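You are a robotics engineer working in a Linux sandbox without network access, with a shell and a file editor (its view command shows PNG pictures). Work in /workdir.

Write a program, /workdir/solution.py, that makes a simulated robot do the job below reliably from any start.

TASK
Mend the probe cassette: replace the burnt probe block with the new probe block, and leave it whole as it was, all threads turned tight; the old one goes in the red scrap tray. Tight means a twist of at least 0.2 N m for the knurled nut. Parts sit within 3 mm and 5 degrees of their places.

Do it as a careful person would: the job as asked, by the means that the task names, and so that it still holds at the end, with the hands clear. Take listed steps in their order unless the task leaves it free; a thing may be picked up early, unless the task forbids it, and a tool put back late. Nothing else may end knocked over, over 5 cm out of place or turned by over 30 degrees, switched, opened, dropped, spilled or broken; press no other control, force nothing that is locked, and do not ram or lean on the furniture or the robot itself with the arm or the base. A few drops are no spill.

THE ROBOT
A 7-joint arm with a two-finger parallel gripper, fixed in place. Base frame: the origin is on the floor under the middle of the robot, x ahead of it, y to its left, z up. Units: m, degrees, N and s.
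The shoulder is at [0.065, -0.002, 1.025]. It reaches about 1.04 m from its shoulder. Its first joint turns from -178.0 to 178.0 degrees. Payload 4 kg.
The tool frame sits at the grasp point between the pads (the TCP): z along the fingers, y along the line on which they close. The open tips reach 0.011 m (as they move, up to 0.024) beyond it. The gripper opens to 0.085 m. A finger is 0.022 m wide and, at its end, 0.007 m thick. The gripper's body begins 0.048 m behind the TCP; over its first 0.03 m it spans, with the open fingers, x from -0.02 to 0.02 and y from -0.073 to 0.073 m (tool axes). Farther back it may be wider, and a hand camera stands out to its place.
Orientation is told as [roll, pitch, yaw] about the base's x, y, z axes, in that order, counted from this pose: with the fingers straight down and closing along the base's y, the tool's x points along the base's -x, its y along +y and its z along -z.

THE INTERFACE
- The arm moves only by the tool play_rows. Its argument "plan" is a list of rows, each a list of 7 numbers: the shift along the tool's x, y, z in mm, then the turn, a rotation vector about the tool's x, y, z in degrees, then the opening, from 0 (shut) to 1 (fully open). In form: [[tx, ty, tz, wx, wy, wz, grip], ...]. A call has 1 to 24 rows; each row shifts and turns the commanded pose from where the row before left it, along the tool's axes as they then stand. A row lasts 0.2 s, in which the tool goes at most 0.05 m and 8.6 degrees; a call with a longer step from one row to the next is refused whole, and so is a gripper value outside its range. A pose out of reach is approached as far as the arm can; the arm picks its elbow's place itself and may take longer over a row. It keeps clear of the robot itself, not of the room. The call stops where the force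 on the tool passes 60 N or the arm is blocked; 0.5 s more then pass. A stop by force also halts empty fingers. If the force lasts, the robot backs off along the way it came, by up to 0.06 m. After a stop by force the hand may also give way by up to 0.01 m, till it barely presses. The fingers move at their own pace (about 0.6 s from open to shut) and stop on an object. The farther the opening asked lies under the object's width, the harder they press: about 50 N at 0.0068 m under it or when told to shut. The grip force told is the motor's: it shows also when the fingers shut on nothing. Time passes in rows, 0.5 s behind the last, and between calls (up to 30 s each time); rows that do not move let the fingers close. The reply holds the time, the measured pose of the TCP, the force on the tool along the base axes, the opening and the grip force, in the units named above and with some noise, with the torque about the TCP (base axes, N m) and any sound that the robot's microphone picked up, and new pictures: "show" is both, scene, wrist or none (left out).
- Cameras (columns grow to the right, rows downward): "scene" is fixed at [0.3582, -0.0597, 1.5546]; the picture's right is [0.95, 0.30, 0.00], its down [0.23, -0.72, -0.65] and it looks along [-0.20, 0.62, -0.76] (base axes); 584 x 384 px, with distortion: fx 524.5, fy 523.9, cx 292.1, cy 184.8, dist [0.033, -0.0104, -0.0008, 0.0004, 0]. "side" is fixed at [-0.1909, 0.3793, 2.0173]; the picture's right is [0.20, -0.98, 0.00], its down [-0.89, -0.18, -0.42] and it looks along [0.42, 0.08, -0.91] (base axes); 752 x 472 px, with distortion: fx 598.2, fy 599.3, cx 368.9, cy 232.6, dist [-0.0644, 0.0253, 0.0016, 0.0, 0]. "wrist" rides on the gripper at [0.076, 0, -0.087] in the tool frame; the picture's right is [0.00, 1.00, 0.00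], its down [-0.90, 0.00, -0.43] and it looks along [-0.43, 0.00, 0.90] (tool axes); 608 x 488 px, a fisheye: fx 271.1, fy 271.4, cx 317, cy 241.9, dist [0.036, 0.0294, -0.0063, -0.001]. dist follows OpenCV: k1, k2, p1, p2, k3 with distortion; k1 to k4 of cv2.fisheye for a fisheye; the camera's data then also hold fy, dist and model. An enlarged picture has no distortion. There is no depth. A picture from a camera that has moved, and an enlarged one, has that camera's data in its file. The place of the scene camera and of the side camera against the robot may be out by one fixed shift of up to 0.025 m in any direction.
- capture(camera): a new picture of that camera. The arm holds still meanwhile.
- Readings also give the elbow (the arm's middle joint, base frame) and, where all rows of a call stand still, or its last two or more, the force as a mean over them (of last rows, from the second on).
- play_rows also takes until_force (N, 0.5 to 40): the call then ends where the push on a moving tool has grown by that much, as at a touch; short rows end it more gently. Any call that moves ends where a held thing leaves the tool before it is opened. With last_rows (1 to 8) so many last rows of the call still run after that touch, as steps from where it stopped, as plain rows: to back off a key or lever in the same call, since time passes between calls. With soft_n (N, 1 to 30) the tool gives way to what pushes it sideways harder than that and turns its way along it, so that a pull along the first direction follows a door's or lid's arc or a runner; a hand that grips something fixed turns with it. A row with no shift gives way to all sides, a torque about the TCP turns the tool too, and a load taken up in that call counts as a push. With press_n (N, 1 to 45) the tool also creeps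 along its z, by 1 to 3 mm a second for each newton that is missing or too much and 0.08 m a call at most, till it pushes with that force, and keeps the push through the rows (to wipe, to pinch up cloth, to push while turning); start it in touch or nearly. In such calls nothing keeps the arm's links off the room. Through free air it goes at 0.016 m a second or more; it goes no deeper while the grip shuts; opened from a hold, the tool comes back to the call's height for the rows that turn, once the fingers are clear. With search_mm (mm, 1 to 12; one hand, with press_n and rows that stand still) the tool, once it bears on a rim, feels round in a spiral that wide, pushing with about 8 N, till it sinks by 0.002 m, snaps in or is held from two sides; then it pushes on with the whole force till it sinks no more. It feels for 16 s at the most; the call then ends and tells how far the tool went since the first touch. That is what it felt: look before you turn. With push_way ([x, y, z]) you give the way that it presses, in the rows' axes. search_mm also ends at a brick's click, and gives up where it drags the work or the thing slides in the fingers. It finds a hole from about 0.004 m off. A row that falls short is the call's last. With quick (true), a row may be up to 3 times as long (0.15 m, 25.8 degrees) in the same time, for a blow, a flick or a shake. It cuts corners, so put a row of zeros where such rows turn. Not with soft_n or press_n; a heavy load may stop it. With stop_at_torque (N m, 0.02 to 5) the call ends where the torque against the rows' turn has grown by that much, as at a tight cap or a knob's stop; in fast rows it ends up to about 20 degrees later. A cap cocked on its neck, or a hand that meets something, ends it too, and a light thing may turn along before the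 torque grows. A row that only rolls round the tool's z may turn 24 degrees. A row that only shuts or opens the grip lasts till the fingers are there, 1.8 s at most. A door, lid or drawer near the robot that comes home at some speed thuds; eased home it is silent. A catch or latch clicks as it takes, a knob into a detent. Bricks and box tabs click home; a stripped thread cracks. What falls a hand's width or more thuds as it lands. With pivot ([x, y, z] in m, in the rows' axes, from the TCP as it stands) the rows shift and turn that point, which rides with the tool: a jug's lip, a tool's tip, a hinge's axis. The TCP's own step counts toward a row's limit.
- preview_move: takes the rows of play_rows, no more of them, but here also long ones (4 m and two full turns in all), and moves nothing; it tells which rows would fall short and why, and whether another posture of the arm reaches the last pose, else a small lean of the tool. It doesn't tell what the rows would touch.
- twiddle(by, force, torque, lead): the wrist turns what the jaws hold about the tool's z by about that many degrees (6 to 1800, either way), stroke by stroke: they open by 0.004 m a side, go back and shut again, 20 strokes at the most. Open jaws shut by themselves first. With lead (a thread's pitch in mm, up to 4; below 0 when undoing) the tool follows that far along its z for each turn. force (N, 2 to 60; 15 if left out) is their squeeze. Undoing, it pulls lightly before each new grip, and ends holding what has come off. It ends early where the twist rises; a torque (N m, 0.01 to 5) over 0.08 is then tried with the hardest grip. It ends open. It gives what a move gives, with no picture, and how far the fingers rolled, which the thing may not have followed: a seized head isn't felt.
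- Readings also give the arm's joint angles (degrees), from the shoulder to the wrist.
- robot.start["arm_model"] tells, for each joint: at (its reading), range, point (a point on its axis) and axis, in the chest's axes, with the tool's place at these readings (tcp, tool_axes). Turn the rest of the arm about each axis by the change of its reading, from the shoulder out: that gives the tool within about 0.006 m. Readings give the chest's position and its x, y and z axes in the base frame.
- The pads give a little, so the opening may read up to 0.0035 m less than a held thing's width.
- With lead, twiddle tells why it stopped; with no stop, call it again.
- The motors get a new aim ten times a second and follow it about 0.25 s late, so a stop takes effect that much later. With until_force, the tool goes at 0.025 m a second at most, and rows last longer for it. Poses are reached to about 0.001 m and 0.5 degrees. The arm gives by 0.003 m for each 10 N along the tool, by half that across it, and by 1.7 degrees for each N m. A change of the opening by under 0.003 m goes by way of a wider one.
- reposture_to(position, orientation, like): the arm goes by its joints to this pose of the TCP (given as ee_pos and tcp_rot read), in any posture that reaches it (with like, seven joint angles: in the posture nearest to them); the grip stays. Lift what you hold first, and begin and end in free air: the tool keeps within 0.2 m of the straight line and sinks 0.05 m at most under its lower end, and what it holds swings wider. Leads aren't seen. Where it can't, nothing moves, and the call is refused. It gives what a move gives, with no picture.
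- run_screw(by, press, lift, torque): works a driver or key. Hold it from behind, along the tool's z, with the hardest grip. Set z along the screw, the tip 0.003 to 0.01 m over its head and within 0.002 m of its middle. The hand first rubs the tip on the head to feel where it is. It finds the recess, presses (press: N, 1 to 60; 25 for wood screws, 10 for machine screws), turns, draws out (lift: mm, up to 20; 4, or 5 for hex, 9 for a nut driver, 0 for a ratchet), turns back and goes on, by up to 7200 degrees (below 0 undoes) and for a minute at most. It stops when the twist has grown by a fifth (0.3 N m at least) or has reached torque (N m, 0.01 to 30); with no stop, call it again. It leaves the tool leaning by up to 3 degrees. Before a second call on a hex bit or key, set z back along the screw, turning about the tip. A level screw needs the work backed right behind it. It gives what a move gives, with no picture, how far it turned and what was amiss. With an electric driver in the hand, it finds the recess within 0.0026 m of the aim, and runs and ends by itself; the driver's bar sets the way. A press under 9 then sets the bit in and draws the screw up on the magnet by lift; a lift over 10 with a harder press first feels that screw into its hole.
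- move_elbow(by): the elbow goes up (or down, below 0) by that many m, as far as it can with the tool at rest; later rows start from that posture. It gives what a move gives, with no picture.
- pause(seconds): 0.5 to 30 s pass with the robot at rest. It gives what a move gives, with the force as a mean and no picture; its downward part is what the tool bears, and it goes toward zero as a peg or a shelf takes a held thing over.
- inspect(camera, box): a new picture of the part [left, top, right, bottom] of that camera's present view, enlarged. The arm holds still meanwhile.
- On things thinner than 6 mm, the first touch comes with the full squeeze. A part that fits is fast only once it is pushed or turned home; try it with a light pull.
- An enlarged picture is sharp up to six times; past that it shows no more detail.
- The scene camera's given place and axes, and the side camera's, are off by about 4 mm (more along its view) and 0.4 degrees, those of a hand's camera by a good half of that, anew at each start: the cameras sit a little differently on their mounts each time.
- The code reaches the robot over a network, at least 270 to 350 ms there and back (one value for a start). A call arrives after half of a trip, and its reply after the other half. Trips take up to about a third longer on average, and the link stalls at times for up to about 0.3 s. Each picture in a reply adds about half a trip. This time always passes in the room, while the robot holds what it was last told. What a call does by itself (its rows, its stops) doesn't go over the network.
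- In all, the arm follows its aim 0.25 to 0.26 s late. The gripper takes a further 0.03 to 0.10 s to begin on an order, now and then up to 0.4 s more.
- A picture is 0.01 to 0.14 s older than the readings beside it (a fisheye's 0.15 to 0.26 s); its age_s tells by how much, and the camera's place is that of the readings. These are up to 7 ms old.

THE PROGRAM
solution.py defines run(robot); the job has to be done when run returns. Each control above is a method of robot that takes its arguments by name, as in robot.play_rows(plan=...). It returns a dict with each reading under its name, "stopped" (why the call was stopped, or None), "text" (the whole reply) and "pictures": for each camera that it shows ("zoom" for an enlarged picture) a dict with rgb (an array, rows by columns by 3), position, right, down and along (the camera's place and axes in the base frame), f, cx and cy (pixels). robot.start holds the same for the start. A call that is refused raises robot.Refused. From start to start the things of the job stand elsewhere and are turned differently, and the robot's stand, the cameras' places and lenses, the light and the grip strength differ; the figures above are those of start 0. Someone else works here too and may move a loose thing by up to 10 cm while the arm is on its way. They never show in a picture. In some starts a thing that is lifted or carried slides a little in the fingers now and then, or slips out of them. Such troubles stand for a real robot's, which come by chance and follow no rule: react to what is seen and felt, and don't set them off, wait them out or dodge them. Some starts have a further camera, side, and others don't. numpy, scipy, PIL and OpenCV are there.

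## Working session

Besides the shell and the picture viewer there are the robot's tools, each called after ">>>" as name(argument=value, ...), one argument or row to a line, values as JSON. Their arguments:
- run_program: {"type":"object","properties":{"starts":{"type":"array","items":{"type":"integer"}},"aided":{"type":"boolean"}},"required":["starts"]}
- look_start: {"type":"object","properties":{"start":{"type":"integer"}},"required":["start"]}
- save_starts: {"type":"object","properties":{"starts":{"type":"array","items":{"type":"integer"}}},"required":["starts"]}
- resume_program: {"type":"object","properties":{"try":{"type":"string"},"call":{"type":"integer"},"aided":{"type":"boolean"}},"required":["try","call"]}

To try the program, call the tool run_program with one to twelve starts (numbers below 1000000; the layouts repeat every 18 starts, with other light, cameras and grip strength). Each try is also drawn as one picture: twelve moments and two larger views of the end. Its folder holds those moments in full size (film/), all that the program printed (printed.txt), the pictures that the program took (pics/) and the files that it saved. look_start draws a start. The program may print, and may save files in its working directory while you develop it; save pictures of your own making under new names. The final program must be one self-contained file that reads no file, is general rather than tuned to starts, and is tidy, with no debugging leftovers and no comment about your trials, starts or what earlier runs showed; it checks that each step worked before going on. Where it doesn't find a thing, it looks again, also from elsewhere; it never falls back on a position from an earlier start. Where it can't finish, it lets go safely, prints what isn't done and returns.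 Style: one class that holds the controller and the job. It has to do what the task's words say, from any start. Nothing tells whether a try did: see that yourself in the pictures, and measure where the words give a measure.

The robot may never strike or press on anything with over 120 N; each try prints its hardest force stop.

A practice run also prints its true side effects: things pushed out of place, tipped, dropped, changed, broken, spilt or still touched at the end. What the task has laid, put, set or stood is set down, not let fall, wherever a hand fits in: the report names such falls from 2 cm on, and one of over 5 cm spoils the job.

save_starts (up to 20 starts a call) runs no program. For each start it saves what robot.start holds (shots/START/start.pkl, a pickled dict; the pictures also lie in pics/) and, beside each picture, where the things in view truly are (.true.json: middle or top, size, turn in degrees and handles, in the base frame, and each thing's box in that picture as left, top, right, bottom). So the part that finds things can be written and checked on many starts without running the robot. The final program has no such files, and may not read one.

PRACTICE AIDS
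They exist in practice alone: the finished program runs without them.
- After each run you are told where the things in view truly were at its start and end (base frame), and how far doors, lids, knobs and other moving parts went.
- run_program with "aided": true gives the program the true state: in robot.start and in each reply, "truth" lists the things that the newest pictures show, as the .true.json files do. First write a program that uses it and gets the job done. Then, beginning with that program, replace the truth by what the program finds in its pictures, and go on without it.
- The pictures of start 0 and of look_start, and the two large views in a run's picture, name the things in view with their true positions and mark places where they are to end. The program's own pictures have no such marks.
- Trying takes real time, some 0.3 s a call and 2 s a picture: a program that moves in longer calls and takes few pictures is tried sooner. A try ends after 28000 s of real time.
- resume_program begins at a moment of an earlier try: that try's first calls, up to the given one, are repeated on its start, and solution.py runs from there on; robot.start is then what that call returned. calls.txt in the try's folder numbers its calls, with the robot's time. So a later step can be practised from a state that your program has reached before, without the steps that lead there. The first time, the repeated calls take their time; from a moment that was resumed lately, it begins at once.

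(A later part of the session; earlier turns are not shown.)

```bash
cd /workdir && cat dev/build.sh && cat dev/p1.py
```

```text
#!/bin/bash
cd /workdir
if [ "$1" = final ]; then cat dev/p1.py dev/p2.py > solution.py; else cat dev/p1.py dev/p2.py dev/dbg.py $@ > solution.py; fi
python -c "import solution" && wc -l solution.py; rm -rf __pycache__
"""Mends the probe cassette: the burnt probe block goes to the scrap tray, the new one takes its place.

All things are found by laying the edges of simple models on the hand camera's pictures. Poses are
4 x 4 matrices in the base frame; lengths are in metres, save in the models, which are in mm.
"""
import functools
import itertools
from types import SimpleNamespace as Record

import cv2
import numpy as np
from scipy.ndimage import maximum_filter1d
from scipy.optimize import least_squares
from scipy.spatial.transform import Rotation

MM = 0.001
UP = np.array([0.0, 0.0, 1.0])


# ---------------------------------------------------------------- poses

def pose(shift=(0, 0, 0), turn=(0, 0, 0)):
    """A pose from a shift and a rotation vector in degrees."""
    T = np.eye(4)
    T[:3, :3] = Rotation.from_rotvec(np.radians(turn)).as_matrix()
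    T[:3, 3] = shift
    return T


def flat(place, yaw=0.0):
    """A level pose at this place, turned by yaw degrees."""
    return pose(place, (0, 0, yaw))


def raised(T, height):
    return pose(UP * height) @ T


def turned(T, centre, turn):
    """The pose after a turn about a point, both given in the base frame."""
    return pose(centre, turn) @ pose(-centre) @ T


def inverse(T):
    out = np.eye(4)
    out[:3, :3] = T[:3, :3].T
    out[:3, 3] = -T[:3, :3].T @ T[:3, 3]
    return out


def apply(T, points):
    return np.asarray(points, float) @ T[:3, :3].T + T[:3, 3]


def turn_of(T):
    return np.degrees(Rotation.from_matrix(T[:3, :3]).as_rotvec())


def bearing(way):
    return float(np.degrees(np.arctan2(way[1], way[0])))


def tilt_of(T):
    return float(np.degrees(np.arccos(np.clip(T[2, 2], -1, 1))))


def wrap(angle, period=360.0):
    return (angle + period / 2) % period - period / 2


def apart(A, B):
    """The distance and the angle between two poses."""
    step = inverse(A) @ B
    return np.linalg.norm(step[:3, 3]), np.linalg.norm(turn_of(step))


def close(A, B, distance, angle):
    return bool(np.all(np.array(apart(A, B)) < (distance, angle)))


def hand_pose(place, heading, lean=(0, 0, 0)):
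    """The tool pointing down with this heading, then leant by a level rotation vector."""
    return pose(place, lean) @ flat((0, 0, 0), heading) @ np.diag([-1.0, 1.0, -1.0, 1.0])


def heading_and_lean(T):
    axis = np.cross(-UP, T[:3, 2])
    lean = axis / (np.linalg.norm(axis) + 1e-12) * (180 - tilt_of(T))
    return bearing(-(pose(turn=-lean) @ T)[:3, 0]), lean


# ---------------------------------------------------------------- models

def rectangle(length, width, x=0.0, y=0.0):
    return np.array([[1, -1], [1, 1], [-1, 1], [-1, -1]]) * [length / 2, width / 2] + [x, y]


def polygon(diameter, sides, x=0.0, y=0.0):
    angles = (np.arange(sides) + 0.5) * 2 * np.pi / sides
    return np.stack([np.cos(angles), np.sin(angles)], 1) * diameter / 2 + [x, y]


def cut_square(side, cut):
    a, b = side / 2, side / 2 - cut
    return np.array([[a, -b], [a, b], [b, a], [-b, a], [-a, b], [-a, -b], [-b, -a], [b, -a]])


def walls(outline):
    along = np.roll(outline, -1, 0) - outline
    normals = np.stack([along[:, 1], -along[:, 0], 0 * along[:, 0]], 1)
    normals /= np.linalg.norm(normals, axis=1, keepdims=True)
    return normals, np.sum(normals[:, :2] * outline, 1)


def prism(outline, low, high, holes=(), sharp=True):
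    """An upright convex prism with through holes, in mm. Only sharp ones are matched to pictures."""
    outline, holes, low, high = outline * MM, [hole * MM for hole in holes], low * MM, high * MM
    normals, offsets = walls(outline)
    lines = []
    for loop in [outline] + holes:
        for a, b in zip(loop, np.roll(loop, -1, 0)):
            lines += [([*a, z], [*b, z]) for z in (low, high)]
            if len(loop) == 4:
                lines.append(([*a, low], [*a, high]))
    return Record(planes=(np.vstack([normals, UP, -UP]), np.r_[offsets, high, -low]), sharp=sharp,
                  holes=[walls(hole) for hole in holes], lines=np.array(lines), top=high,
                  corners=np.array([[*p, z] for p in outline for z in (low, high)]))


def along_edges(prisms, spacing):
    """Evenly spread points on the prisms' edges, and the edges' directions there."""
    points, tangents = [], []
    for a, b in np.concatenate([p.lines for p in prisms]):
        length = np.linalg.norm(b - a)
        count = max(1, int(length / spacing))
        points.append(a + np.outer((np.arange(count) + 0.5) / count, b - a))
        tangents.append(np.tile((b - a) / length, (count, 1)))
    return np.vstack(points), np.vstack(tangents)


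def model(*prisms, spacing=1.5):
    """A rigid body made of prisms."""
    corners = np.vstack([p.corners for p in prisms])
    centre = (corners.min(0) + corners.max(0)) / 2
    points, tangents = along_edges([p for p in prisms if p.sharp], spacing * MM)
    return Record(prisms=prisms, points=points, tangents=tangents, corners=corners, centre=centre,
                  radius=np.linalg.norm(corners - centre, axis=1).max(),
                  frame=np.vstack([corners, along_edges(prisms, 5 * MM)[0]]))


def span(planes, starts, ways):
    """The stretch of each segment (as shares of it) that lies inside a convex body."""
    normals, offsets = planes
    rate = normals @ ways.T
    rate[np.abs(rate) < 1e-12] = 1e-12
    share = (offsets[:, None] - normals @ starts.T) / rate
    return (np.where(rate < 0, share, 0).max(0).clip(0, 1),
            np.where(rate > 0, share, 1).min(0).clip(0, 1))


def hidden(points, eye, body):
    """Which points the body hides from the eye, all in the body's frame."""
    ways = eye - points
    length = np.linalg.norm(ways, axis=1)
    out = np.zeros(len(points), bool)
    for part in body.prisms:
        enter, leave = span(part.planes, points, ways)
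        through = leave - enter
        for hole in part.holes if through.max(initial=0) > 0 else ():
            a, b = span(hole, points, ways)
            through = through - (np.minimum(b, leave) - np.maximum(a, enter)).clip(0)
        out |= through * length > 0.2 * MM
    return out


def gap_to(points, body):
    """About how far the nearest of the points lies outside the body; below zero inside."""
    gap = np.inf
    for part in body.prisms:
        outside = (part.planes[0] @ points.T - part.planes[1][:, None]).max(0)
        for normals, offsets in part.holes:
            outside = np.maximum(outside, (offsets[:, None] - normals @ points.T).min(0))
        gap = min(gap, outside.min())
    return gap


def gap_between(a, A, b, B):
    relative = inverse(B) @ A
    return min(gap_to(apply(relative, a.frame), b), gap_to(apply(inverse(relative), b.frame), a))


def heights(body, T):
    return apply(T, body.corners)[:, 2]


def shadows(bodies, margin):
    """Each prism of these posed bodies as seen from above, grown by margin: its outline in mm, and
    the heights of its foot and its top."""
    for body, T in bodies:
        for part in body.prisms:
            corners = apply(T, part.corners)
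            grown = (corners[:, None, :2] + polygon(2 * margin, 8)).reshape(-1, 2) / MM
            yield cv2.convexHull(grown.astype(np.float32)), corners[:, 2].min(), corners[:, 2].max()


# The cassette's frame lies on the bench under its middle, x along its length.
STUDS, POCKETS = (-74, 74), (-36, 0, 36)
BLOCK_SEAT, RETAINER_SEAT, GUIDE_SEAT, NUT_SEAT = 14, 38, 46, 50
POCKET_RIM, THREAD_START, STUD_TIP, PITCH = 21, 56, 64, 1.0
TRAY_FLOOR, TRAY_RIM, TRAY_INSIDE = 4, 25, 108


def plate_prism(width, low, high, window):
    holes = [rectangle(*window, x) for x in POCKETS] + [polygon(8, 12, x) for x in STUDS]
    return prism(rectangle(176, width), low, high, holes)


def guide_prisms(z=0):
    rails = [prism(rectangle(90, 4.5, 0, y), z + 4, z + 14) for y in (-23.75, 23.75)]
    return [plate_prism(52, z, z + 4, (8.6, 21))] + rails


def nut_prisms(x=0, z=0):
    bore = [polygon(6.7, 12, x)]
    return [prism(polygon(26, 12, x), z + 7, z + 18, bore), prism(polygon(14, 12, x), z, z + 7, bore)]


SLAB = prism(rectangle(197, 79), 0, BLOCK_SEAT)
BASE = model(SLAB, prism(rectangle(237, 30), 0, 2, sharp=False), prism(rectangle(202, 30), 0, 12, sharp=False),
             *[prism(polygon(8, 8, x), 0, 6, sharp=False) for x in (-110, 110)],
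             *[prism(rectangle(29, 41, x), BLOCK_SEAT, POCKET_RIM, [rectangle(21.6, 33.4, x)])
               for x in POCKETS],
             *[prism(polygon(13, 12, x), BLOCK_SEAT, RETAINER_SEAT) for x in STUDS],
             *[prism(polygon(6, 8, x), RETAINER_SEAT, STUD_TIP, sharp=False) for x in STUDS])
BLOCK = model(prism(rectangle(20, 32), 0, 24), prism(rectangle(12, 24), 24, 30),
              prism(rectangle(9, 21), 30, 32), prism(rectangle(5, 17), 32, 43, sharp=False), spacing=0.8)
RETAINER = model(plate_prism(44, 0, 8, (14, 26)))
GUIDE = model(*guide_prisms())
NUT = model(*nut_prisms(), spacing=0.6)
TRAY = model(prism(cut_square(120, 5), 0, TRAY_RIM - 0.5, [cut_square(112.6, 3)]),
             prism(rectangle(113, 113), 0, TRAY_FLOOR, sharp=False), spacing=3)
NUTS_ON = [p for x in STUDS for p in nut_prisms(x, NUT_SEAT)]
LID = model(guide_prisms(GUIDE_SEAT)[0], *NUTS_ON)
WHOLE = model(SLAB, plate_prism(44, RETAINER_SEAT, GUIDE_SEAT, (14, 26)), *guide_prisms(GUIDE_SEAT),
              *NUTS_ON)

# The hand, in the tool's frame.
STROKE = 0.085
WRIST = model(prism(polygon(84, 8), -150, -78), prism(polygon(100, 8), -310, -150),
              prism(rectangle(70, 64, 70), -140, -70))


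def tip_reach(opening):
    """How far the finger tips stand beyond the TCP."""
    return float(np.interp(opening, [0.025, 0.038, 0.051, 0.068, 0.085],
                           [0.0239, 0.0227, 0.0208, 0.0167, 0.011]))


@functools.lru_cache(maxsize=None)
def fingers_at(half, tip):
    def both(length, inner, outer, low, high):
        return [prism(rectangle(length, outer - inner, 0, side * (inner + outer) / 2), low, high)
                for side in (-1, 1)]

    knuckle = max(62, half + 31)
    return model(*both(22, half, half + 7.5, tip - 38, tip), *both(16, half, half + 15, tip - 38, tip - 9),
                 *both(28, half, half + 27, tip - 55, tip - 31), *both(40, min(half, 14), knuckle, -78, tip - 55),
                 prism(rectangle(40, 60), -78, -48), spacing=4)


def fingers(opening):
    return fingers_at(round(opening / MM) / 2, round(tip_reach(opening) / MM, 1))


# ---------------------------------------------------------------- pictures

WIDE, NARROW = (6, 4, 2.5, 1.5, 1, 1), (3, 2, 1.5, 1)


def view_of(picture):
    """A picture with its camera's pose and lens."""
    T = np.eye(4)
    axes = np.stack([picture["right"], picture["down"], picture["along"]], 1)
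    T[:3, :3] = Rotation.from_matrix(axes).as_matrix()
    T[:3, 3] = picture["position"]
    f, dist = picture["f"], picture.get("dist")
    K = np.array([[f, 0, picture["cx"]], [0, picture.get("fy", f), picture["cy"]], [0, 0, 1]])
    return Record(rgb=cv2.GaussianBlur(np.asarray(picture["rgb"], np.float32), (0, 0), 0.7), T=T, K=K,
                  dist=None if dist is None else np.array(dist, float),
                  fisheye=picture.get("model") == "fisheye")


def project(view, points):
    """The pixels that show these points of the base frame."""
    x, y, z = apply(inverse(view.T), points).reshape(-1, 3).T
    k = view.dist
    if view.fisheye:
        r = np.hypot(x, y) + 1e-12
        t = np.arctan2(r, z)
        scale = t * np.polyval([k[3], k[2], k[1], k[0], 1], t * t) / r
    else:
        scale = 1 / np.maximum(z, MM)
        if k is not None:
            scale *= np.polyval([k[4], k[1], k[0], 1], np.minimum((x * x + y * y) * scale ** 2, 1))
    return np.stack([x * scale, y * scale], 1) * np.diag(view.K)[:2] + view.K[:2, 2]


def on_level(view, pixels, height):
    """Where the rays of these pixels meet a level plane."""
    undistort = cv2.fisheye.undistortPoints if view.fisheye else cv2.undistortPoints
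    plane = undistort(np.asarray(pixels, float).reshape(-1, 1, 2), view.K, view.dist).reshape(-1, 2)
    ways = np.c_[plane, np.ones(len(plane))] @ view.T[:3, :3].T
    return view.T[:3, 3] + ways * ((height - view.T[2, 3]) / np.minimum(ways[:, 2:], -1e-3))


def sight_line(view, point):
    """The shift toward the camera that raises this point by one."""
    way = view.T[:3, 3] - point
    return way / way[2]


def in_picture(view, pixels, margin=0):
    size = np.array(view.rgb.shape[1::-1])
    return np.all((pixels >= margin) & (pixels <= size - 1 - margin), -1)


def sample(image, pixels):
    pixels = pixels.astype(np.float32)
    return cv2.remap(image.astype(np.float32), pixels[..., 0], pixels[..., 1], cv2.INTER_LINEAR,
                     borderMode=cv2.BORDER_REPLICATE)


def cover(view, bodies):
    """The pixels behind which these posed bodies stand."""
    mask = np.zeros(view.rgb.shape[:2], np.uint8)
    for body, T in bodies:
        for part in body.prisms:
            pixels = project(view, apply(T, np.vstack([part.corners, part.lines.mean(1)])))
            cv2.fillConvexPoly(mask, cv2.convexHull(pixels.clip(-5000, 5000).astype(np.int32)), 1)
    return mask > 0


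def tints(view):
    """Each pixel's redness and warmth (red over green, and over blue, as logarithms)."""
    logs = np.log(view.rgb + 6)
    return np.dstack([logs[..., 0] - logs[..., 1], logs[..., 0] - logs[..., 2]])


def bench_tint(view):
    """The tint of the blue bench top, which stands for the camera's colour cast."""
    lit = tints(view)[view.rgb[..., 1] > 50]
    return np.median(lit[lit[:, 1] <= np.percentile(lit[:, 1], 12)], 0)


def colours(view, cast):
    """Masks of the colours that tell the things apart."""
    redness, warmth = np.moveaxis(tints(view) - cast, 2, 0)
    green = view.rgb[..., 1]
    blue = (np.abs(warmth) < 0.17) & (np.abs(redness) < 0.14) & (green > 45)
    light = green / np.percentile(green[blue] if blue.mean() > 0.1 else green, 70)
    return {"bench": blue & (light > 0.5), "dark": (light < 0.55) & (warmth < 0.55) & (redness < 0.4),
            "pale": (warmth > 0.2) & (warmth < 0.7) & (light > 0.35), "red": redness > 0.7,
            "warm": (redness > 0.15) & (redness < 0.7) & (warmth > 0.6)}


def blobs(mask, least):
    outlines = cv2.findContours(mask.astype(np.uint8), cv2.RETR_EXTERNAL, cv2.CHAIN_APPROX_SIMPLE)[0]
    return [outline.reshape(-1, 2) for outline in outlines if cv2.contourArea(outline) >= least]


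def depth_in(mask):
    """How far each pixel lies inside the mask."""
    return cv2.distanceTransform(np.uint8(mask), cv2.DIST_L2, 5)


def enclosed(mask, radius):
    """The mask with all holes and notches filled into which a disc of this radius does not fit."""
    return depth_in(depth_in(~mask) <= radius) > radius


def cassette_sightings(view, cast):
    """Poses of the cassette that explain a brown patch's outline, each with its misfit."""
    eye, ways, found = view.T[:3, 3], polygon(2, 24), []
    mask = cv2.morphologyEx(np.uint8(colours(view, cast)["warm"]), cv2.MORPH_CLOSE, np.ones((3, 3)))
    for outline in blobs(mask, 200):
        ground = on_level(view, outline, eye[2] - 1) - eye
        middle, size, angle = cv2.minAreaRect(ground[:, :2].astype(np.float32))
        if not 2 < max(size) / (min(size) + 1e-6) < 5:
            continue
        place = eye + np.array([*middle, -1]) * 2 * LID.radius / max(size) - LID.centre
        extent = (outline @ ways.T).max(0) + 0.5
        fit = least_squares(
            lambda x: (project(view, apply(flat(x[:3], x[3]), LID.corners)) @ ways.T).max(0) - extent,
            [*place, angle + 90 * (size[1] > size[0])], x_scale=[0.01, 0.01, 0.01, 1], max_nfev=30)
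        misfit = np.sqrt(np.mean(fit.fun ** 2)) / np.ptp(outline, axis=0).max()
        found.append((misfit, flat(fit.x[:3], fit.x[3])))
    return found


def visible_edges(view, body, T, others, stride=1):
    """The body's edge points that are in sight, their pixels, and the directions across the edges."""
    points, tangents = body.points[::stride], body.tangents[::stride]
    at = project(view, apply(T, points))
    along = project(view, apply(T, points + tangents * 0.2 * MM)) - at
    length = np.linalg.norm(along, axis=1)
    keep = in_picture(view, at, 3) & (length > 0.25 * np.median(length))
    for other, place in [(body, T), *others]:
        back = inverse(place)
        keep[keep] = ~hidden(apply(back @ T, points[keep]), apply(back, view.T[:3, 3]), other)
    return points[keep], at[keep], along[keep, ::-1] / length[keep, None] * [1, -1]


def slide_to_edges(view, body, guesses, others, reach, cell=6):
    """Slides each guessed pose sideways, by up to reach, to where its edges suit the picture best.
    Returns the poses, best first."""
    small = cv2.resize(view.rgb, None, fx=1 / cell, fy=1 / cell, interpolation=cv2.INTER_AREA)
    slope = cv2.Sobel(small, -1, 1, 0) / 4 + 1j * cv2.Sobel(small, -1, 0, 1) / 4
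    grain = (slope ** 2).sum(2) / (np.linalg.norm(small, axis=2) + 40) ** 2
    grain /= np.abs(grain) + 0.07 ** 2
    distance = np.linalg.norm(apply(guesses[0], body.centre) - view.T[:3, 3])
    steps = int(reach / distance * view.K[0, 0] / cell) + 1
    side = 2 * steps + 1
    grain = np.pad(grain.astype(np.complex64), steps + 1)
    windows = np.lib.stride_tricks.sliding_window_view(grain, (side, side))
    ranked = []
    for T in guesses:
        _, at, across = visible_edges(view, body, T, others, stride=3)
        if len(at) < 10:
            continue
        column, row = ((at + 0.5) / cell + 1).astype(int).T
        phase = ((across[:, 0] - 1j * across[:, 1]) ** 2).astype(np.complex64)
        score = np.tensordot(phase, windows[row, column], 1).real / (len(at) + 20)
        shift = (np.array(np.unravel_index(score.argmax(), score.shape))[::-1] - steps) * cell
        centre = apply(T, body.centre)
        there = on_level(view, project(view, centre) + shift, centre[2])[0]
        ranked.append((score.max(), pose(there - centre) @ T))
    return [T for _, T in sorted(ranked, key=lambda entry: -entry[0])]


def edge_peaks(view, at, across, reach):
    """Offsets along each line across an edge, and the picture's contrast where it peaks there."""
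    steps = np.arange(-reach - 1, reach + 1.01, 0.5)
    line = at[:, None] + across[:, None] * steps[:, None]
    colour = sum(sample(view.rgb, line + across[:, None, ::-1] * [s, -s]) for s in (-1.5, 0, 1.5)) / 3
    contrast = np.linalg.norm(colour[:, 4:] - colour[:, :-4], axis=2)
    contrast /= np.linalg.norm(colour[:, 2:-2], axis=2) + 40
    left, middle, right = contrast[:, :-2], contrast[:, 1:-1], contrast[:, 2:]
    peak = (middle >= left) & (middle > right)
    between = 0.25 * (right - left) / np.maximum(2 * middle - left - right, 1e-6)
    return steps[3:-3] + between * peak, middle * peak


def fit_edges(view, body, T, others, spread, axes=np.eye(4), widths=WIDE):
    """Moves the body till its edges lie on the picture's. spread tells how far it may shift (mm)
    and turn (degrees) in the given axes. Gives the pose (at), the share of its visible edges that
    the picture bears out (support), and a merit, which also grows with their length."""
    spread = np.array(spread, float) * [MM, MM, MM, 1, 1, 1]
    frame = axes.copy()
    frame[:3, 3] = apply(T, body.centre)
    start = inverse(frame) @ T

    def posed(x):
        return frame @ pose(x[:3] * spread[:3], x[3:] * spread[3:]) @ start

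    x, support = np.zeros(6), 0.0
    for width in widths:
        points, at, across = visible_edges(view, body, posed(x), others)
        if len(points) < 20:
            return Record(at=T, support=0.0, merit=0.0)
        slope = np.stack([np.sum((project(view, apply(posed(x + step), points)) - at) * across, 1)
                          for step in np.eye(6) / 100], 1) * 100
        where, contrast = edge_peaks(view, at, across, int(2.5 * width + 2))
        strength = contrast ** 2 / (contrast ** 2 + 0.06 ** 2)
        move = np.zeros(6)
        for _ in range(8):
            pull = strength * np.exp(-0.5 * ((where - (slope @ move)[:, None]) / width) ** 2)
            total = pull.sum(1)
            aim = (pull * where).sum(1) / (total + 1e-9)
            weight = total / (total + 0.3) / (4 * width ** 2)
            move = np.linalg.solve(slope.T @ (slope * weight[:, None]) + np.eye(6),
                                   slope.T @ (weight * aim) - x)
        x = x + move
        near = np.abs(where - (slope @ move)[:, None]) < 1.6
        support = float(np.mean((near & (contrast > 0.03)).any(1)))
    return Record(at=posed(x), support=support, merit=(support - 0.5) * len(points) ** 0.5)


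def colour_share(view, mask, body, T, others):
    """The share of the body's visible outline that is filled by the mask."""
    nearer = [(b, B) for b, B in others if heights(b, B).min() > heights(body, T).min() + MM]
    area = cover(view, [(body, T)]) & ~cover(view, nearer)
    return float(mask[area].mean()) if area.any() else 0.0


def crown_light(view, T):
    """How bright a probe block's top is against its shoulder. A burnt block's top is black."""
    crown = list(itertools.product((-3.5, 0, 3.5), (-9, -6, -2, 2, 6, 9), [32]))
    shoulder = [(x, y, 24) for x in (-8, 0, 8) for y in (-14, -7, 0, 7, 14) if abs(x) == 8 or abs(y) == 14]
    light = [np.median(sample(view.rgb.max(2), project(view, apply(T, np.array(points) * MM))[None]))
             for points in (crown, shoulder)]
    return light[0] / (light[1] + 1)
```

```bash
cd /workdir && sed -n 1,520p dev/p2.py
```

```text
# ---------------------------------------------------------------- the things of the job

SEAT, SCRAP, ASIDE = "in its place", "in the scrap tray", "aside"
RESTS = [pose(turn=turn) for turn in ((0, 0, 0), (0, -90, 0), (90, 0, 0), (180, 0, 0))]
UPRIGHT = RESTS[0]

# How far a fit may shift a part (mm) and turn it (degrees).
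FIXED = 0.01
FREE, HELD = (3, 3, 3, 6, 6, 4), (3, 1, 3, 1, 6, 1)
LEVEL, FLAT = (3, 3, 3, FIXED, FIXED, 4), (3, 3, FIXED, FIXED, FIXED, 4)
SUNK = (FIXED, 1, 3, FIXED, FIXED, 4)


def grips_of(sides, spots, bites, leans, cost=0):
    """Ways to hold a part: across each (bearing, width) of sides, at each of the spots. A bite tells
    how far the tips reach past the spot, and how far their middle stands beside it."""
    return [Record(width=width * MM, cost=cost + rank * 0.6 + abs(lean) / 200, floor=MM,
                   tool=hand_pose(np.array(spot) * MM, heading) @ pose(turn=(0, lean, 0))
                   @ pose((beside * MM, 0, past * MM - tip_reach(width * MM))))
            for (heading, width), spot, (rank, (past, beside)), lean
            in itertools.product(sides, spots, enumerate(bites), leans)]


def thing(name, body, colour, period=180, seat=(0, 0), clear=0, grips=(), tilts=()):
    """A thing of the job. period is its symmetry in degrees; seat is its x and z in the cassette, and
    clear the height from which it is free of it; tilts are the turns by which it may lie after a
    fall. at is its pose while that is known and it is at rest, last the latest pose known."""
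    return Record(name=name, body=body, colour=colour, period=period, grips=grips, at=None, last=None,
                  seat=pose((seat[0] * MM, 0, seat[1] * MM)), rise=(clear - seat[1] + 4) * MM,
                  attitudes=[UPRIGHT] + [pose(turn=tilt) for tilt in tilts], small=body.radius < 0.05)


def block_at(name, x):
    """It is held by its body or, where there is no room for that, by its upper edge or its crown."""
    sides = [(0, 32), (180, 32), (90, 20), (-90, 20)]
    grips = (grips_of(sides, [(0, 0, 17)], [(7, 0), (4, 0), (1, 0)], range(-180, 180, 10))
             + grips_of(sides, [(0, 0, 14)], [(-5.5, 0)], (-90, 90), 20)
             + grips_of([(0, 24), (180, 24), (90, 12), (-90, 12)], [(0, 0, 27)], [(0.5, 0)], (0, -10, 10), 20))
    tilts = [turn for angle in (25, 60, 90) for turn in ((angle, 0, 0), (0, angle, 0))]
    return thing(name, BLOCK, "pale", 180, (x, BLOCK_SEAT), POCKET_RIM, grips, tilts)


def nut_at(x):
    sides = [(heading, 25.1) for heading in range(0, 360, 30)]
    bites = [(8, 0), (4, 0), (1, 0), (-1, 4.5), (-1, -4.5)]
    grips = grips_of(sides, [(0, 0, 12.5)], bites, range(-180, 180, 10))
    tilts = [(0, angle, 0) for angle in (22, 47, 68, 90, 120, 150, 180)]
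    return thing("knurled nut", NUT, "warm", 30, (x, THREAD_START), STUD_TIP, grips, tilts)


def retainer_plate():
    """It is held across its width or, where there is no room for that, by a web between its windows."""
    grips = (grips_of([(0, 44), (180, 44)], [(0, 0, 4)], [(2.5, 0), (0.5, 0)], (0, -10, 10))
             + grips_of([(90, 22), (-90, 22)], [(-18, 0, 4), (18, 0, 4)], [(0.5, 0)], [0], 20))
    tilts = [(angle, 0, 0) for angle in (10, 20, 32, 45, 60, 75)]
    return thing("retainer plate", RETAINER, "dark", 180, (0, RETAINER_SEAT), STUD_TIP, grips, tilts)


def guide_plate():
    """It is held across its width or, where there is no room for that, by one of its rails."""
    rails = list(itertools.product((0, -25, 25), (-23.75, 23.75), [9]))
    grips = (grips_of([(0, 52), (180, 52)], [(0, 0, 4)], [(2.2, 0), (0.2, 0)], (0, -10, 10))
             + grips_of([(0, 4.5), (180, 4.5)], rails, [(2.5, 0)], (0, -10, 10), 20))
    tilts = [(angle, 0, 0) for angle in (10, 20, 32, 45, 60, 75, 90, 160, 180)]
    return thing("guide plate", GUIDE, "warm", 180, (0, GUIDE_SEAT), STUD_TIP, grips, tilts)


def rest_of(T):
    """The resting attitude that is nearest to this pose."""
    return max(RESTS, key=lambda rest: rest[2, :3] @ T[2, :3])


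def resting(body, attitude, centre, level):
    """The body in this attitude, standing on the level, with its centre over the given point."""
    T = pose(centre - apply(attitude, body.centre)) @ attitude
    return raised(T, level - heights(body, T).min())


def twins(part, T):
    """The poses in which the part looks the same."""
    return [T @ flat((0, 0, 0), yaw) for yaw in range(0, 360, part.period)]


class Mender:
    """The controller and the job."""

    CELL, CELLS = 4 * MM, 300
    SWING = 240
    NUT_WIDTH, NUT_OPEN = 25.1 * MM, 36 * MM
    TIGHT, LEAST_TIGHT = 0.36, 0.25

    def __init__(self, robot):
        self.robot = robot
        self.held = self.hold = self.across = None
        self.note(robot.start)
        self.order = STROKE
        arm = robot.start["arm_model"]
        joints, tcp = np.array(arm["point"]), np.array(arm["tcp"])
        self.shoulder = robot.start["chest position"] + joints[1] @ np.array(robot.start["chest axes"])
        self.arm_length = np.linalg.norm(joints[3] - joints[1]) + np.linalg.norm(joints[5] - joints[3])
        self.hand_length = np.linalg.norm(tcp - joints[5])
        self.lens = view_of(robot.start["pictures"]["wrist"])
        self.mount, self.cast = inverse(self.tool) @ self.lens.T, bench_tint(self.lens)
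        self.bench = self.ground = self.clutter = self.corner = None

        self.base = thing("cassette", BASE, "pale")
        self.tray = thing("scrap tray", TRAY, "red", 90)
        self.new = block_at("new probe block", 0)
        self.blocks = [block_at("old probe block", x) for x in POCKETS]
        self.retainer, self.guide = retainer_plate(), guide_plate()
        self.nuts = [nut_at(x) for x in STUDS]
        self.things = [self.base, self.tray, self.new, *self.blocks, self.retainer, self.guide, *self.nuts]
        self.burnt = None

    # ------------------------------------------------------------ the job

    def work(self):
        first, second = self.nuts
        steps = [("find the cassette, the new block and the tray", self.survey),
                 ("take the first nut off", lambda: self.bring(first, ASIDE)),
                 ("take the second nut off", lambda: self.bring(second, ASIDE)),
                 ("take the guide plate off", lambda: self.bring(self.guide, ASIDE)),
                 ("take the retainer plate off", lambda: self.bring(self.retainer, ASIDE)),
                 ("tell the burnt block", self.examine_cassette),
                 ("put the burnt block in the tray", lambda: self.bring(self.burnt, SCRAP)),
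                 ("seat the new block", lambda: self.bring(self.new, SEAT)),
                 ("put the retainer plate back", lambda: self.bring(self.retainer, SEAT)),
                 ("put the guide plate back", lambda: self.bring(self.guide, SEAT)),
                 ("tighten the first nut", lambda: self.fasten(first)),
                 ("tighten the second nut", lambda: self.fasten(second)),
                 ("check the whole", self.final_check)]
        try:
            while steps:
                steps[0][1]()
                print("done:", steps.pop(0)[0])
        except Exception as trouble:
            print(f"Stopped: {trouble}. Not done: {'; '.join(name for name, _ in steps)}.")
        try:
            self.stand_clear()
        except self.robot.Refused as trouble:
            print(f"The hand could not be cleared: {trouble}.")

    def survey(self):
        self.find_cassette()
        self.calibrate()
        for part in (*self.blocks, self.retainer, self.guide, *self.nuts):
            part.at = part.last = self.base.at @ part.seat
        for nut in self.nuts:
            nut.at = raised(nut.at, (NUT_SEAT - THREAD_START) * MM)
        self.corner = self.base.at[:3, 3] - np.array([1, 1, 0]) * self.CELL * self.CELLS / 2
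        self.ground = np.zeros((self.CELLS, self.CELLS), np.int8)
        self.seek(self.tray)
        self.seek(self.new)

    def examine_cassette(self):
        """Measures the opened cassette again and tells which of its blocks is burnt."""
        centre, home = apply(self.base.at, BASE.centre), self.home(self.base.at)
        along = home + wrap(bearing(self.base.at[:, 0]) - home, 180)
        for heading in (along, along - np.copysign(90, along - home), home):
            self.go(self.viewpoint(centre, 0.12, heading))
            view = self.look(centre, 0.115)
            fit = fit_edges(view, BASE, self.base.at, self.in_sight(self.base), FLAT)
            lights = [crown_light(view, fit.at @ block.seat) for block in self.blocks]
            if fit.support > 0.6 and min(lights) < 0.6 * np.median(lights):
                self.base.at = fit.at
                for block in self.blocks:
                    block.at = block.last = fit.at @ block.seat
                self.burnt = self.blocks[int(np.argmin(lights))]
                self.burnt.name, self.new.seat = "burnt probe block", self.burnt.seat
                return
        raise RuntimeError("no block of the cassette looks burnt")

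    def fasten(self, nut):
        for _ in range(4):
            self.bring(nut, SEAT)
            if self.screw_down(nut) and 0 < self.on_stud(nut) < NUT_SEAT + 2:
                return
        raise RuntimeError("a nut does not turn tight")

    def final_check(self):
        self.go(self.viewpoint(apply(self.base.at, WHOLE.centre), 0.16, self.home(self.base.at) + 45))
        if not all(self.measure(part) and self.lies(part, SEAT) for part in (self.guide, *self.nuts)):
            raise RuntimeError("the cassette does not look whole")
        self.seek(self.tray)
        self.measure(self.burnt)
        self.bring(self.burnt, SCRAP)

    def stand_clear(self):
        """Sets down whatever is held and lifts the open hand away."""
        if self.held:
            self.lower(self.tool[2, 3] - self.bench, 4 * MM)
            self.held = None
            self.set_fingers(self.opening + 0.012)
        if self.bench is not None:
            self.move(raised(self.over(self.tool), 0.02))
        self.set_fingers(STROKE)

    # ------------------------------------------------------------ moving

    def note(self, reply):
        """Takes in a reply's readings, and notices when the held part has gone."""
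        self.reading, self.opening, self.settled = reply, reply["gripper_width"], False
        self.tool = np.eye(4)
        self.tool[:3, :3] = Rotation.from_euler("xyz", reply["tcp_rot"], degrees=True).as_matrix() * [-1, 1, -1]
        self.tool[:3, 3] = reply["ee_pos"]
        if self.held and self.opening < self.order + 3 * MM:
            print(f"the {self.held.name} slipped out of the fingers")
            self.held.last, self.held = self.tool @ self.hold, None

    def play(self, steps, rest=0, **options):
        """Plays steps (a shift in mm and a turn each), then still rows. Tells whether all of them ran."""
        grip = float(np.clip(self.order / STROKE, 0, 1))
        plan = [[*map(float, step), grip] for step in [*steps, *np.zeros((rest, 6))]]
        for first in range(0, len(plan), 24):
            self.note(self.robot.play_rows(plan=plan[first:first + 24], **options))
            if self.reading["stopped"]:
                return False
        return True

    def set_fingers(self, opening):
        self.order = opening
        self.play([], rest=1)

    def home(self, T):
        """The heading at which the last joint stands in the middle of its range."""
        return bearing(self.shoulder - T[:3, 3])

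    def twist(self, T):
        """About what the last joint reads with the tool at this pose."""
        return wrap(heading_and_lean(T)[0] - self.home(T))

    def stretch(self, T):
        """How far the wrist would be from the shoulder, less the arm's length."""
        return np.linalg.norm(T[:3, 3] - T[:3, 2] * self.hand_length - self.shoulder) - self.arm_length

    def reaches(self, T):
        return -0.42 < self.stretch(T) < -0.006 and abs(self.twist(T)) < 155

    def path(self, goals, step):
        """Poses along straight lines from the measured pose, turning the way that the last joint allows."""
        here, poses = self.tool, []
        joint = self.reading["joint angles"][-1]
        twist = joint + wrap(self.twist(here) - joint)
        for goal in goals:
            (heading, lean), end_lean = heading_and_lean(here), heading_and_lean(goal)[1]
            turn = self.twist(goal) - twist + wrap(self.home(goal) - self.home(here))
            start, way = here[:3, 3], goal[:3, 3] - here[:3, 3]
            count = int(max(np.linalg.norm(way) / step, (abs(turn) + np.linalg.norm(end_lean - lean)) / 8)) + 1
            poses += [hand_pose(start + way * share, heading + turn * share, lean + (end_lean - lean) * share)
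                      for share in np.arange(1, count + 1) / count]
            here, twist = goal, self.twist(goal)
        return poses

    def move(self, *goals, step=0.035, **options):
        poses = self.path(goals, step)
        steps = [inverse(here) @ there for here, there in zip([self.tool] + poses, poses)]
        return self.play([[*step[:3, 3] / MM, *turn_of(step)] for step in steps], **options)

    def shift(self, way, step=0.035, **options):
        count = int(np.linalg.norm(way) / step) + 1
        return self.play([[*way @ self.tool[:3, :3] / MM / count, 0, 0, 0]] * count, **options)

    def lower(self, depth, step, force=4):
        """Goes straight down by depth, or till something is touched."""
        return depth < MM / 2 or self.shift(-UP * depth, step, until_force=force)

    def align(self, goal, within=0.35 * MM):
        """Brings the tool to a nearby pose as exactly as the arm allows."""
        if not close(self.tool, goal, 3 * MM, 1):
            self.move(goal, rest=1)
        for _ in range(4):
            if close(self.tool, goal, within, within * 700):
                break
            error = inverse(self.tool) @ goal
            self.play([0.7 * np.r_[error[:3, 3] / MM, turn_of(error)].clip(-4, 4)])

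    def hand_bodies(self, T, opening):
        load = [(self.held.body, T @ self.hold)] if self.held else []
        return [(fingers(opening), T), *load]

    def over(self, T, load=()):
        """The tool pose, lifted so that the hand and its load pass over all that is on the bench."""
        if self.bench is None:
            return T
        top = max([self.bench + STUD_TIP * MM] + [heights(*body).max() for body in self.standing()])
        bodies = [*self.hand_bodies(T, self.NUT_WIDTH), (WRIST, T), *load]
        return raised(T, max(0, top + 0.01 - min(heights(*body).min() for body in bodies)))

    def travel(self, goal):
        """Goes up, across and down to a pose. Tells whether the hand got there with its load."""
        load = self.held
        path = [self.over(self.tool), self.over(goal), goal]
        distance, angle = apart(self.tool, goal)
        if distance > 3 * MM or angle > 1:
            self.move(*[T for T, before in zip(path, [self.tool] + path) if max(apart(T, before)) > 1e-4], rest=2)
        return self.held is load and apart(self.tool, goal)[0] < 0.01

    def headroom(self, T, things, spare):
        """How far the tool must rise from this pose to keep the hand and its load over the bench, over
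        the shadows of these things, and over what is unknown."""
        body, load = self.held.body, T @ self.hold
        unknown = np.clip(4 * self.clutter[self.cell_of(apply(load, body.frame))].max(), 0, 0.06)
        lift = self.bench + unknown - heights(body, load).min()
        for outline, foot, _ in shadows([*self.hand_bodies(T, self.opening), (WRIST, T)], 0):
            lift = max([lift, self.bench - foot] + [top - foot for other, _, top in things if top - foot > lift
                                                    and cv2.intersectConvexConvex(outline, other)[0] > 0])
        return max(0, lift + spare)

    def carry(self, goal, spare):
        """Takes the held part to over a pose, low over all that stands on the way, so that it cannot
        fall far; to or from the cassette's middle it goes square across. Tells whether it got there."""
        ends, goals = (self.tool, goal), [goal]
        places = [apply(inverse(self.base.at), (T @ self.hold)[:3, 3]) for T in ends]
        for end, here, there in zip(ends, places, places[::-1]):
            if np.hypot(*here[:2]) < 0.045 < np.hypot(*there[:2]):
                goals.insert(0, pose(self.base.at[:3, 1] * np.copysign(0.07, there[1])) @ end)
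        low, things = min(self.tool[2, 3], goal[2, 3]), list(shadows(self.standing(), 5 * MM))
        poses = [raised(T, low - T[2, 3]) for T in (self.tool, *self.path(goals, 0.008))]
        lifts = maximum_filter1d([self.headroom(T, things, spare) for T in poses], 3)
        path = [raised(T, lift) for T, lift in zip(poses, lifts)]
        self.move(*path, raised(goal, max(0, path[-1][2, 3] - goal[2, 3])), step=0.015, until_force=10)
        return bool(self.held) and np.linalg.norm((self.tool - goal)[:2, 3]) < 0.01

    def go(self, goal):
        """Travels with the fingers wide open. If the wrist has flipped over or the goal is not reached,
        the arm first returns, high over the bench, to the posture in which it began."""
        if self.order != STROKE:
            self.move(self.over(self.tool))
            self.order = STROKE
        first = self.robot.start
        if self.reading["joint angles"][5] * first["joint angles"][5] > 0 and self.travel(goal):
            return
        self.shift(UP * max(0, first["ee_pos"][2] - self.tool[2, 3]))
        self.note(self.robot.reposture_to(position=first["ee_pos"], orientation=first["tcp_rot"],
                                          like=first["joint angles"]))
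        if not self.travel(goal):
            raise RuntimeError("the arm does not get to its goal")

    def viewpoint(self, target, depth, heading, lean=0, aside=0.0):
        """A tool pose from which the hand camera sees the target past the fingers, depth beyond the
        TCP. The hand leans outward as far as the arm's reach needs it."""
        ahead = self.mount[0, 3] - (depth - self.mount[2, 3]) * np.tan(np.radians(10))
        T = hand_pose(target, heading) @ pose(turn=(0, lean, 0)) @ pose((-ahead, -aside, -depth))
        axis = np.cross(target - self.shoulder, UP)
        for _ in range(12):
            if self.stretch(T) < -0.02:
                break
            T = turned(T, target, 4 * axis / np.linalg.norm(axis))
        return T

    # ------------------------------------------------------------ seeing

    def picture(self, call, **arguments):
        if not self.settled:
            self.play([], rest=3)
            self.settled = True
        view = view_of(*call(camera="wrist", **arguments)["pictures"].values())
        view.tool, view.T = self.tool, self.tool @ self.mount
        return view

    def capture(self):
        return self.picture(self.robot.capture)

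    def look(self, centre, half):
        """An enlarged picture of all within half of the centre."""
        self.lens.T = self.tool @ self.mount
        size = np.array(self.lens.rgb.shape[1::-1])
        reach = np.clip(np.arctan2(half, np.linalg.norm(centre - self.lens.T[:3, 3])) * self.lens.K[0, 0], 30, 200)
        middle = project(self.lens, centre)[0].clip(reach + 1, size - reach - 2)
        return self.picture(self.robot.inspect, box=[int(v) for v in (*middle - reach, *middle + reach)])

    def standing(self, but=None):
        return [(part.body, part.at) for part in self.things if part.at is not None and part is not but]

    def in_sight(self, but=None):
        """All bodies that may hide something."""
        hand = self.hand_bodies(self.tool, self.opening)
        return self.standing(but) + (hand[:1] if but is self.held else hand)

    def lookouts(self):
        """Sets of pictures in which to search for the cassette: those of the start, then new ones."""
        yield [view_of(picture) for picture in self.robot.start["pictures"].values()]
        height, facing = self.robot.start["ee_pos"][2], self.home(self.tool) + 180
        for turn in (0, -40, 40, -80, 80, -120, 120):
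            place = apply(flat([*self.shoulder[:2], height], facing + turn), (0.45, 0, 0))
            if self.travel(hand_pose(place, facing + turn + 180)):
                yield [self.capture(), view_of(self.robot.capture(camera="scene")["pictures"]["scene"])]

    def sightings(self, views):
        found = [entry for view in views for entry in cassette_sightings(view, bench_tint(view))]
        return [T for misfit, T in sorted(found, key=lambda entry: entry[0])
                if misfit < 0.04 and np.linalg.norm(T[:3, 3] - self.shoulder) < self.arm_length + 0.25]

    def see_whole(self, guess, reach):
        """The closed cassette's pose as the hand camera shows it, and that picture."""
        centre, others = apply(guess, WHOLE.centre), self.in_sight()
        view = self.look(centre, 0.115)
        guesses = [turned(raised(guess, up), centre, (0, 0, yaw)) for yaw in (-3, 0, 3) for up in (-0.008, 0, 0.008)]
        fits = [fit_edges(view, WHOLE, T, others, FREE)
                for T in slide_to_edges(view, WHOLE, guesses, others, reach)[:4]]
        best = max((fit for fit in fits if fit.support > 0.6), key=lambda fit: fit.support, default=None)
        return best and best.at, view

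    def find_cassette(self):
        for views in self.lookouts():
            for guess in self.sightings(views)[:2]:
                centre = apply(guess, LID.centre)
                if not self.travel(self.viewpoint(centre, max(0.23, self.tool[2, 3] - centre[2]), self.home(guess))):
                    continue
                view = self.capture()
                self.cast = bench_tint(view)
                for closer in self.sightings([view])[:2]:
                    found = self.see_whole(closer, 0.02)[0]
                    if found is not None:
                        self.base.at = flat(found[:3, 3], bearing(found[:, 0]))
                        return
        raise RuntimeError("the cassette is not to be seen")

    def calibrate(self):
        """Sees the cassette from several sides, and so finds both its pose and the camera's on the hand."""
        start, self.base.at = self.base.at, None
        centre, home, seen = apply(start, LID.centre), self.home(start), []
        for turn, depth, lean, aside in ((-90, 0.11, 20, 0.03), (-90, 0.12, -20, -0.03), (0, 0.11, 0, 0),
                                         (90, 0.17, 0, 0.04), (90, 0.11, 20, -0.03), (90, 0.12, -20, 0)):
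            self.go(self.viewpoint(centre, depth, home + turn, lean, aside))
            found, view = self.see_whole(start, 0.03)
            if found is not None:
                seen.append((view.tool, apply(inverse(view.T) @ found, WHOLE.corners)))
        if len(seen) < 4:
            raise RuntimeError("the cassette cannot be measured")

        def unknowns(x):
            return self.mount @ pose(x[:3] * MM, x[3:6]), start @ flat(x[6:9] * MM, x[9])

        def misfit(x):
            mount, cassette = unknowns(x)
            pairs = [(apply(inverse(tool @ mount) @ cassette, WHOLE.corners), points) for tool, points in seen]
            angles = [(a[:, :2] / a[:, 2:] - b[:, :2] / b[:, 2:]).ravel() for a, b in pairs]
            return np.r_[np.concatenate(angles) / 0.002, x[:3] / 3, x[3:6] / 0.5]

        self.mount, self.base.at = unknowns(least_squares(misfit, np.zeros(10), loss="soft_l1").x)
        self.bench = self.base.at[2, 3]

    def leeway(self, view, T):
        """How far a pose that was found in one picture may be out along the line of sight."""
        return 0.017 * np.linalg.norm(T[:3, 3] - view.T[:3, 3])

    def recognise(self, view, part, guesses, reach, spread=FREE, axes=np.eye(4), tries=4, check=None):
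        """The part's fit to the picture, found from these guesses; None if it is not there."""
        others, mask = self.in_sight(part), colours(view, self.cast)[part.colour]
        fits = [fit_edges(view, part.body, guess, others, spread, axes)
                for guess in slide_to_edges(view, part.body, guesses, others, reach)[:tries]]
        for fit in sorted(fits, key=lambda fit: -fit.merit):
            if (fit.support > 0.62 and heights(part.body, fit.at).min() > self.bench - 2 * self.leeway(view, fit.at)
                    and fit.support > 0.82 - 0.4 * colour_share(view, mask, part.body, fit.at, others)
                    and (not check or check(view, part, fit.at))):
                return fit
        return None

    def credible(self, view, part, T):
        """Whether most of the part would be in sight at this pose, and nothing else stands there."""
        shown, whole = (len(visible_edges(view, part.body, T, others)[0]) for others in (self.in_sight(part), []))
        taken = any(gap_between(part.body, T, body, B) < -self.leeway(view, T)
                    or (body is part.body and apart(T, B)[0] < 0.01) for body, B in self.standing(part))
        burnt = part is self.new and tilt_of(T) < 25 and crown_light(view, T) < 0.4
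        framed = in_picture(view, project(view, apply(T, part.body.corners))).mean()
        return framed > 0.8 and shown > 0.6 * whole and not taken and not burnt

    def keep(self, view, part, fit):
        """Notes where a part was seen: exactly level, and on its stud or on its floor, if that suits
        the picture too."""
        body, found = part.body, fit.at
        if abs(found[2, 2]) < 0.7:
            found = max(twins(part, found), key=lambda T: T[2, :2].max())
        elif part.last is not None:
            found = min(twins(part, found), key=lambda T: apart(T, part.last)[1])
        rest, centre, seat = rest_of(found), apply(found, body.centre), self.base.at @ part.seat
        attitude = flat((0, 0, 0), bearing((found @ inverse(rest))[:, 0])) @ rest
        level, spread = pose(centre - apply(attitude, body.centre)) @ attitude, LEVEL
        sight, to_seat = sight_line(view, centre), (seat - level)[:3, 3] * (1, 1, 0)
        seated = np.linalg.norm(to_seat) < 4 * MM
        floor = seat[2, 3] if seated else self.bench + TRAY_FLOOR * MM * self.in_tray(part, found)
        gap = heights(body, level).min() - floor
        if seated and body is NUT:
            level, spread = pose(sight * (to_seat @ sight) / (sight @ sight - 0.97)) @ level, SUNK
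        elif -2 < gap / self.leeway(view, level) < 1:
            level, spread = pose(-gap * sight) @ level, FLAT
        if np.ptp(heights(body, found) - heights(body, level)) < (5 if part.small else 3.3) * MM:
            exact = fit_edges(view, body, level, self.in_sight(part), spread, flat(centre, bearing(sight)), NARROW)
            found = exact.at if exact.support > fit.support - 0.15 else found
        part.at = part.last = found

    def measure(self, part):
        """Looks at a part where it is believed to be. If it is not there, its place is unknown."""
        if part.at is None:
            return False
        centre, radius = apply(part.at, part.body.centre), part.body.radius
        view = self.look(centre, 1.2 * radius + 0.015)
        guesses = [turned(part.at, centre, (0, 0, yaw)) for yaw in np.arange(-15, 16, 3)]
        fit, part.at = self.recognise(view, part, guesses, 0.5 * radius + 0.004), None
        if fit:
            self.keep(view, part, fit)
        return bool(fit)

    def measure_around(self, part):
        """Looks again at the loose things beside a part, which it may have pushed as it fell."""
        for other in self.things:
            if (other is not part and other.at is not None and not self.near_cassette(other.at[:3, 3], 5 * MM)
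                    and gap_between(part.body, part.at, other.body, other.at) < 0.02):
                self.measure(other)

    def stations(self, part):
        """Viewpoints for a search: over where the part was last, then round about the cassette."""
        offsets = [(0, 0), (-0.2, 0), (0.2, 0), (0, 0), (-0.35, 0), (0.35, 0), (-0.2, 0), (0.2, 0)]
        targets = [apply(self.base.at, (x, y, 0)) for x, y in offsets]
        if part.last is not None:
            targets[:0] = [np.array([*part.last[:2, 3], self.bench])] * 3
        views = [self.viewpoint(target, 0.24, self.home(flat(target)) + turn)
```

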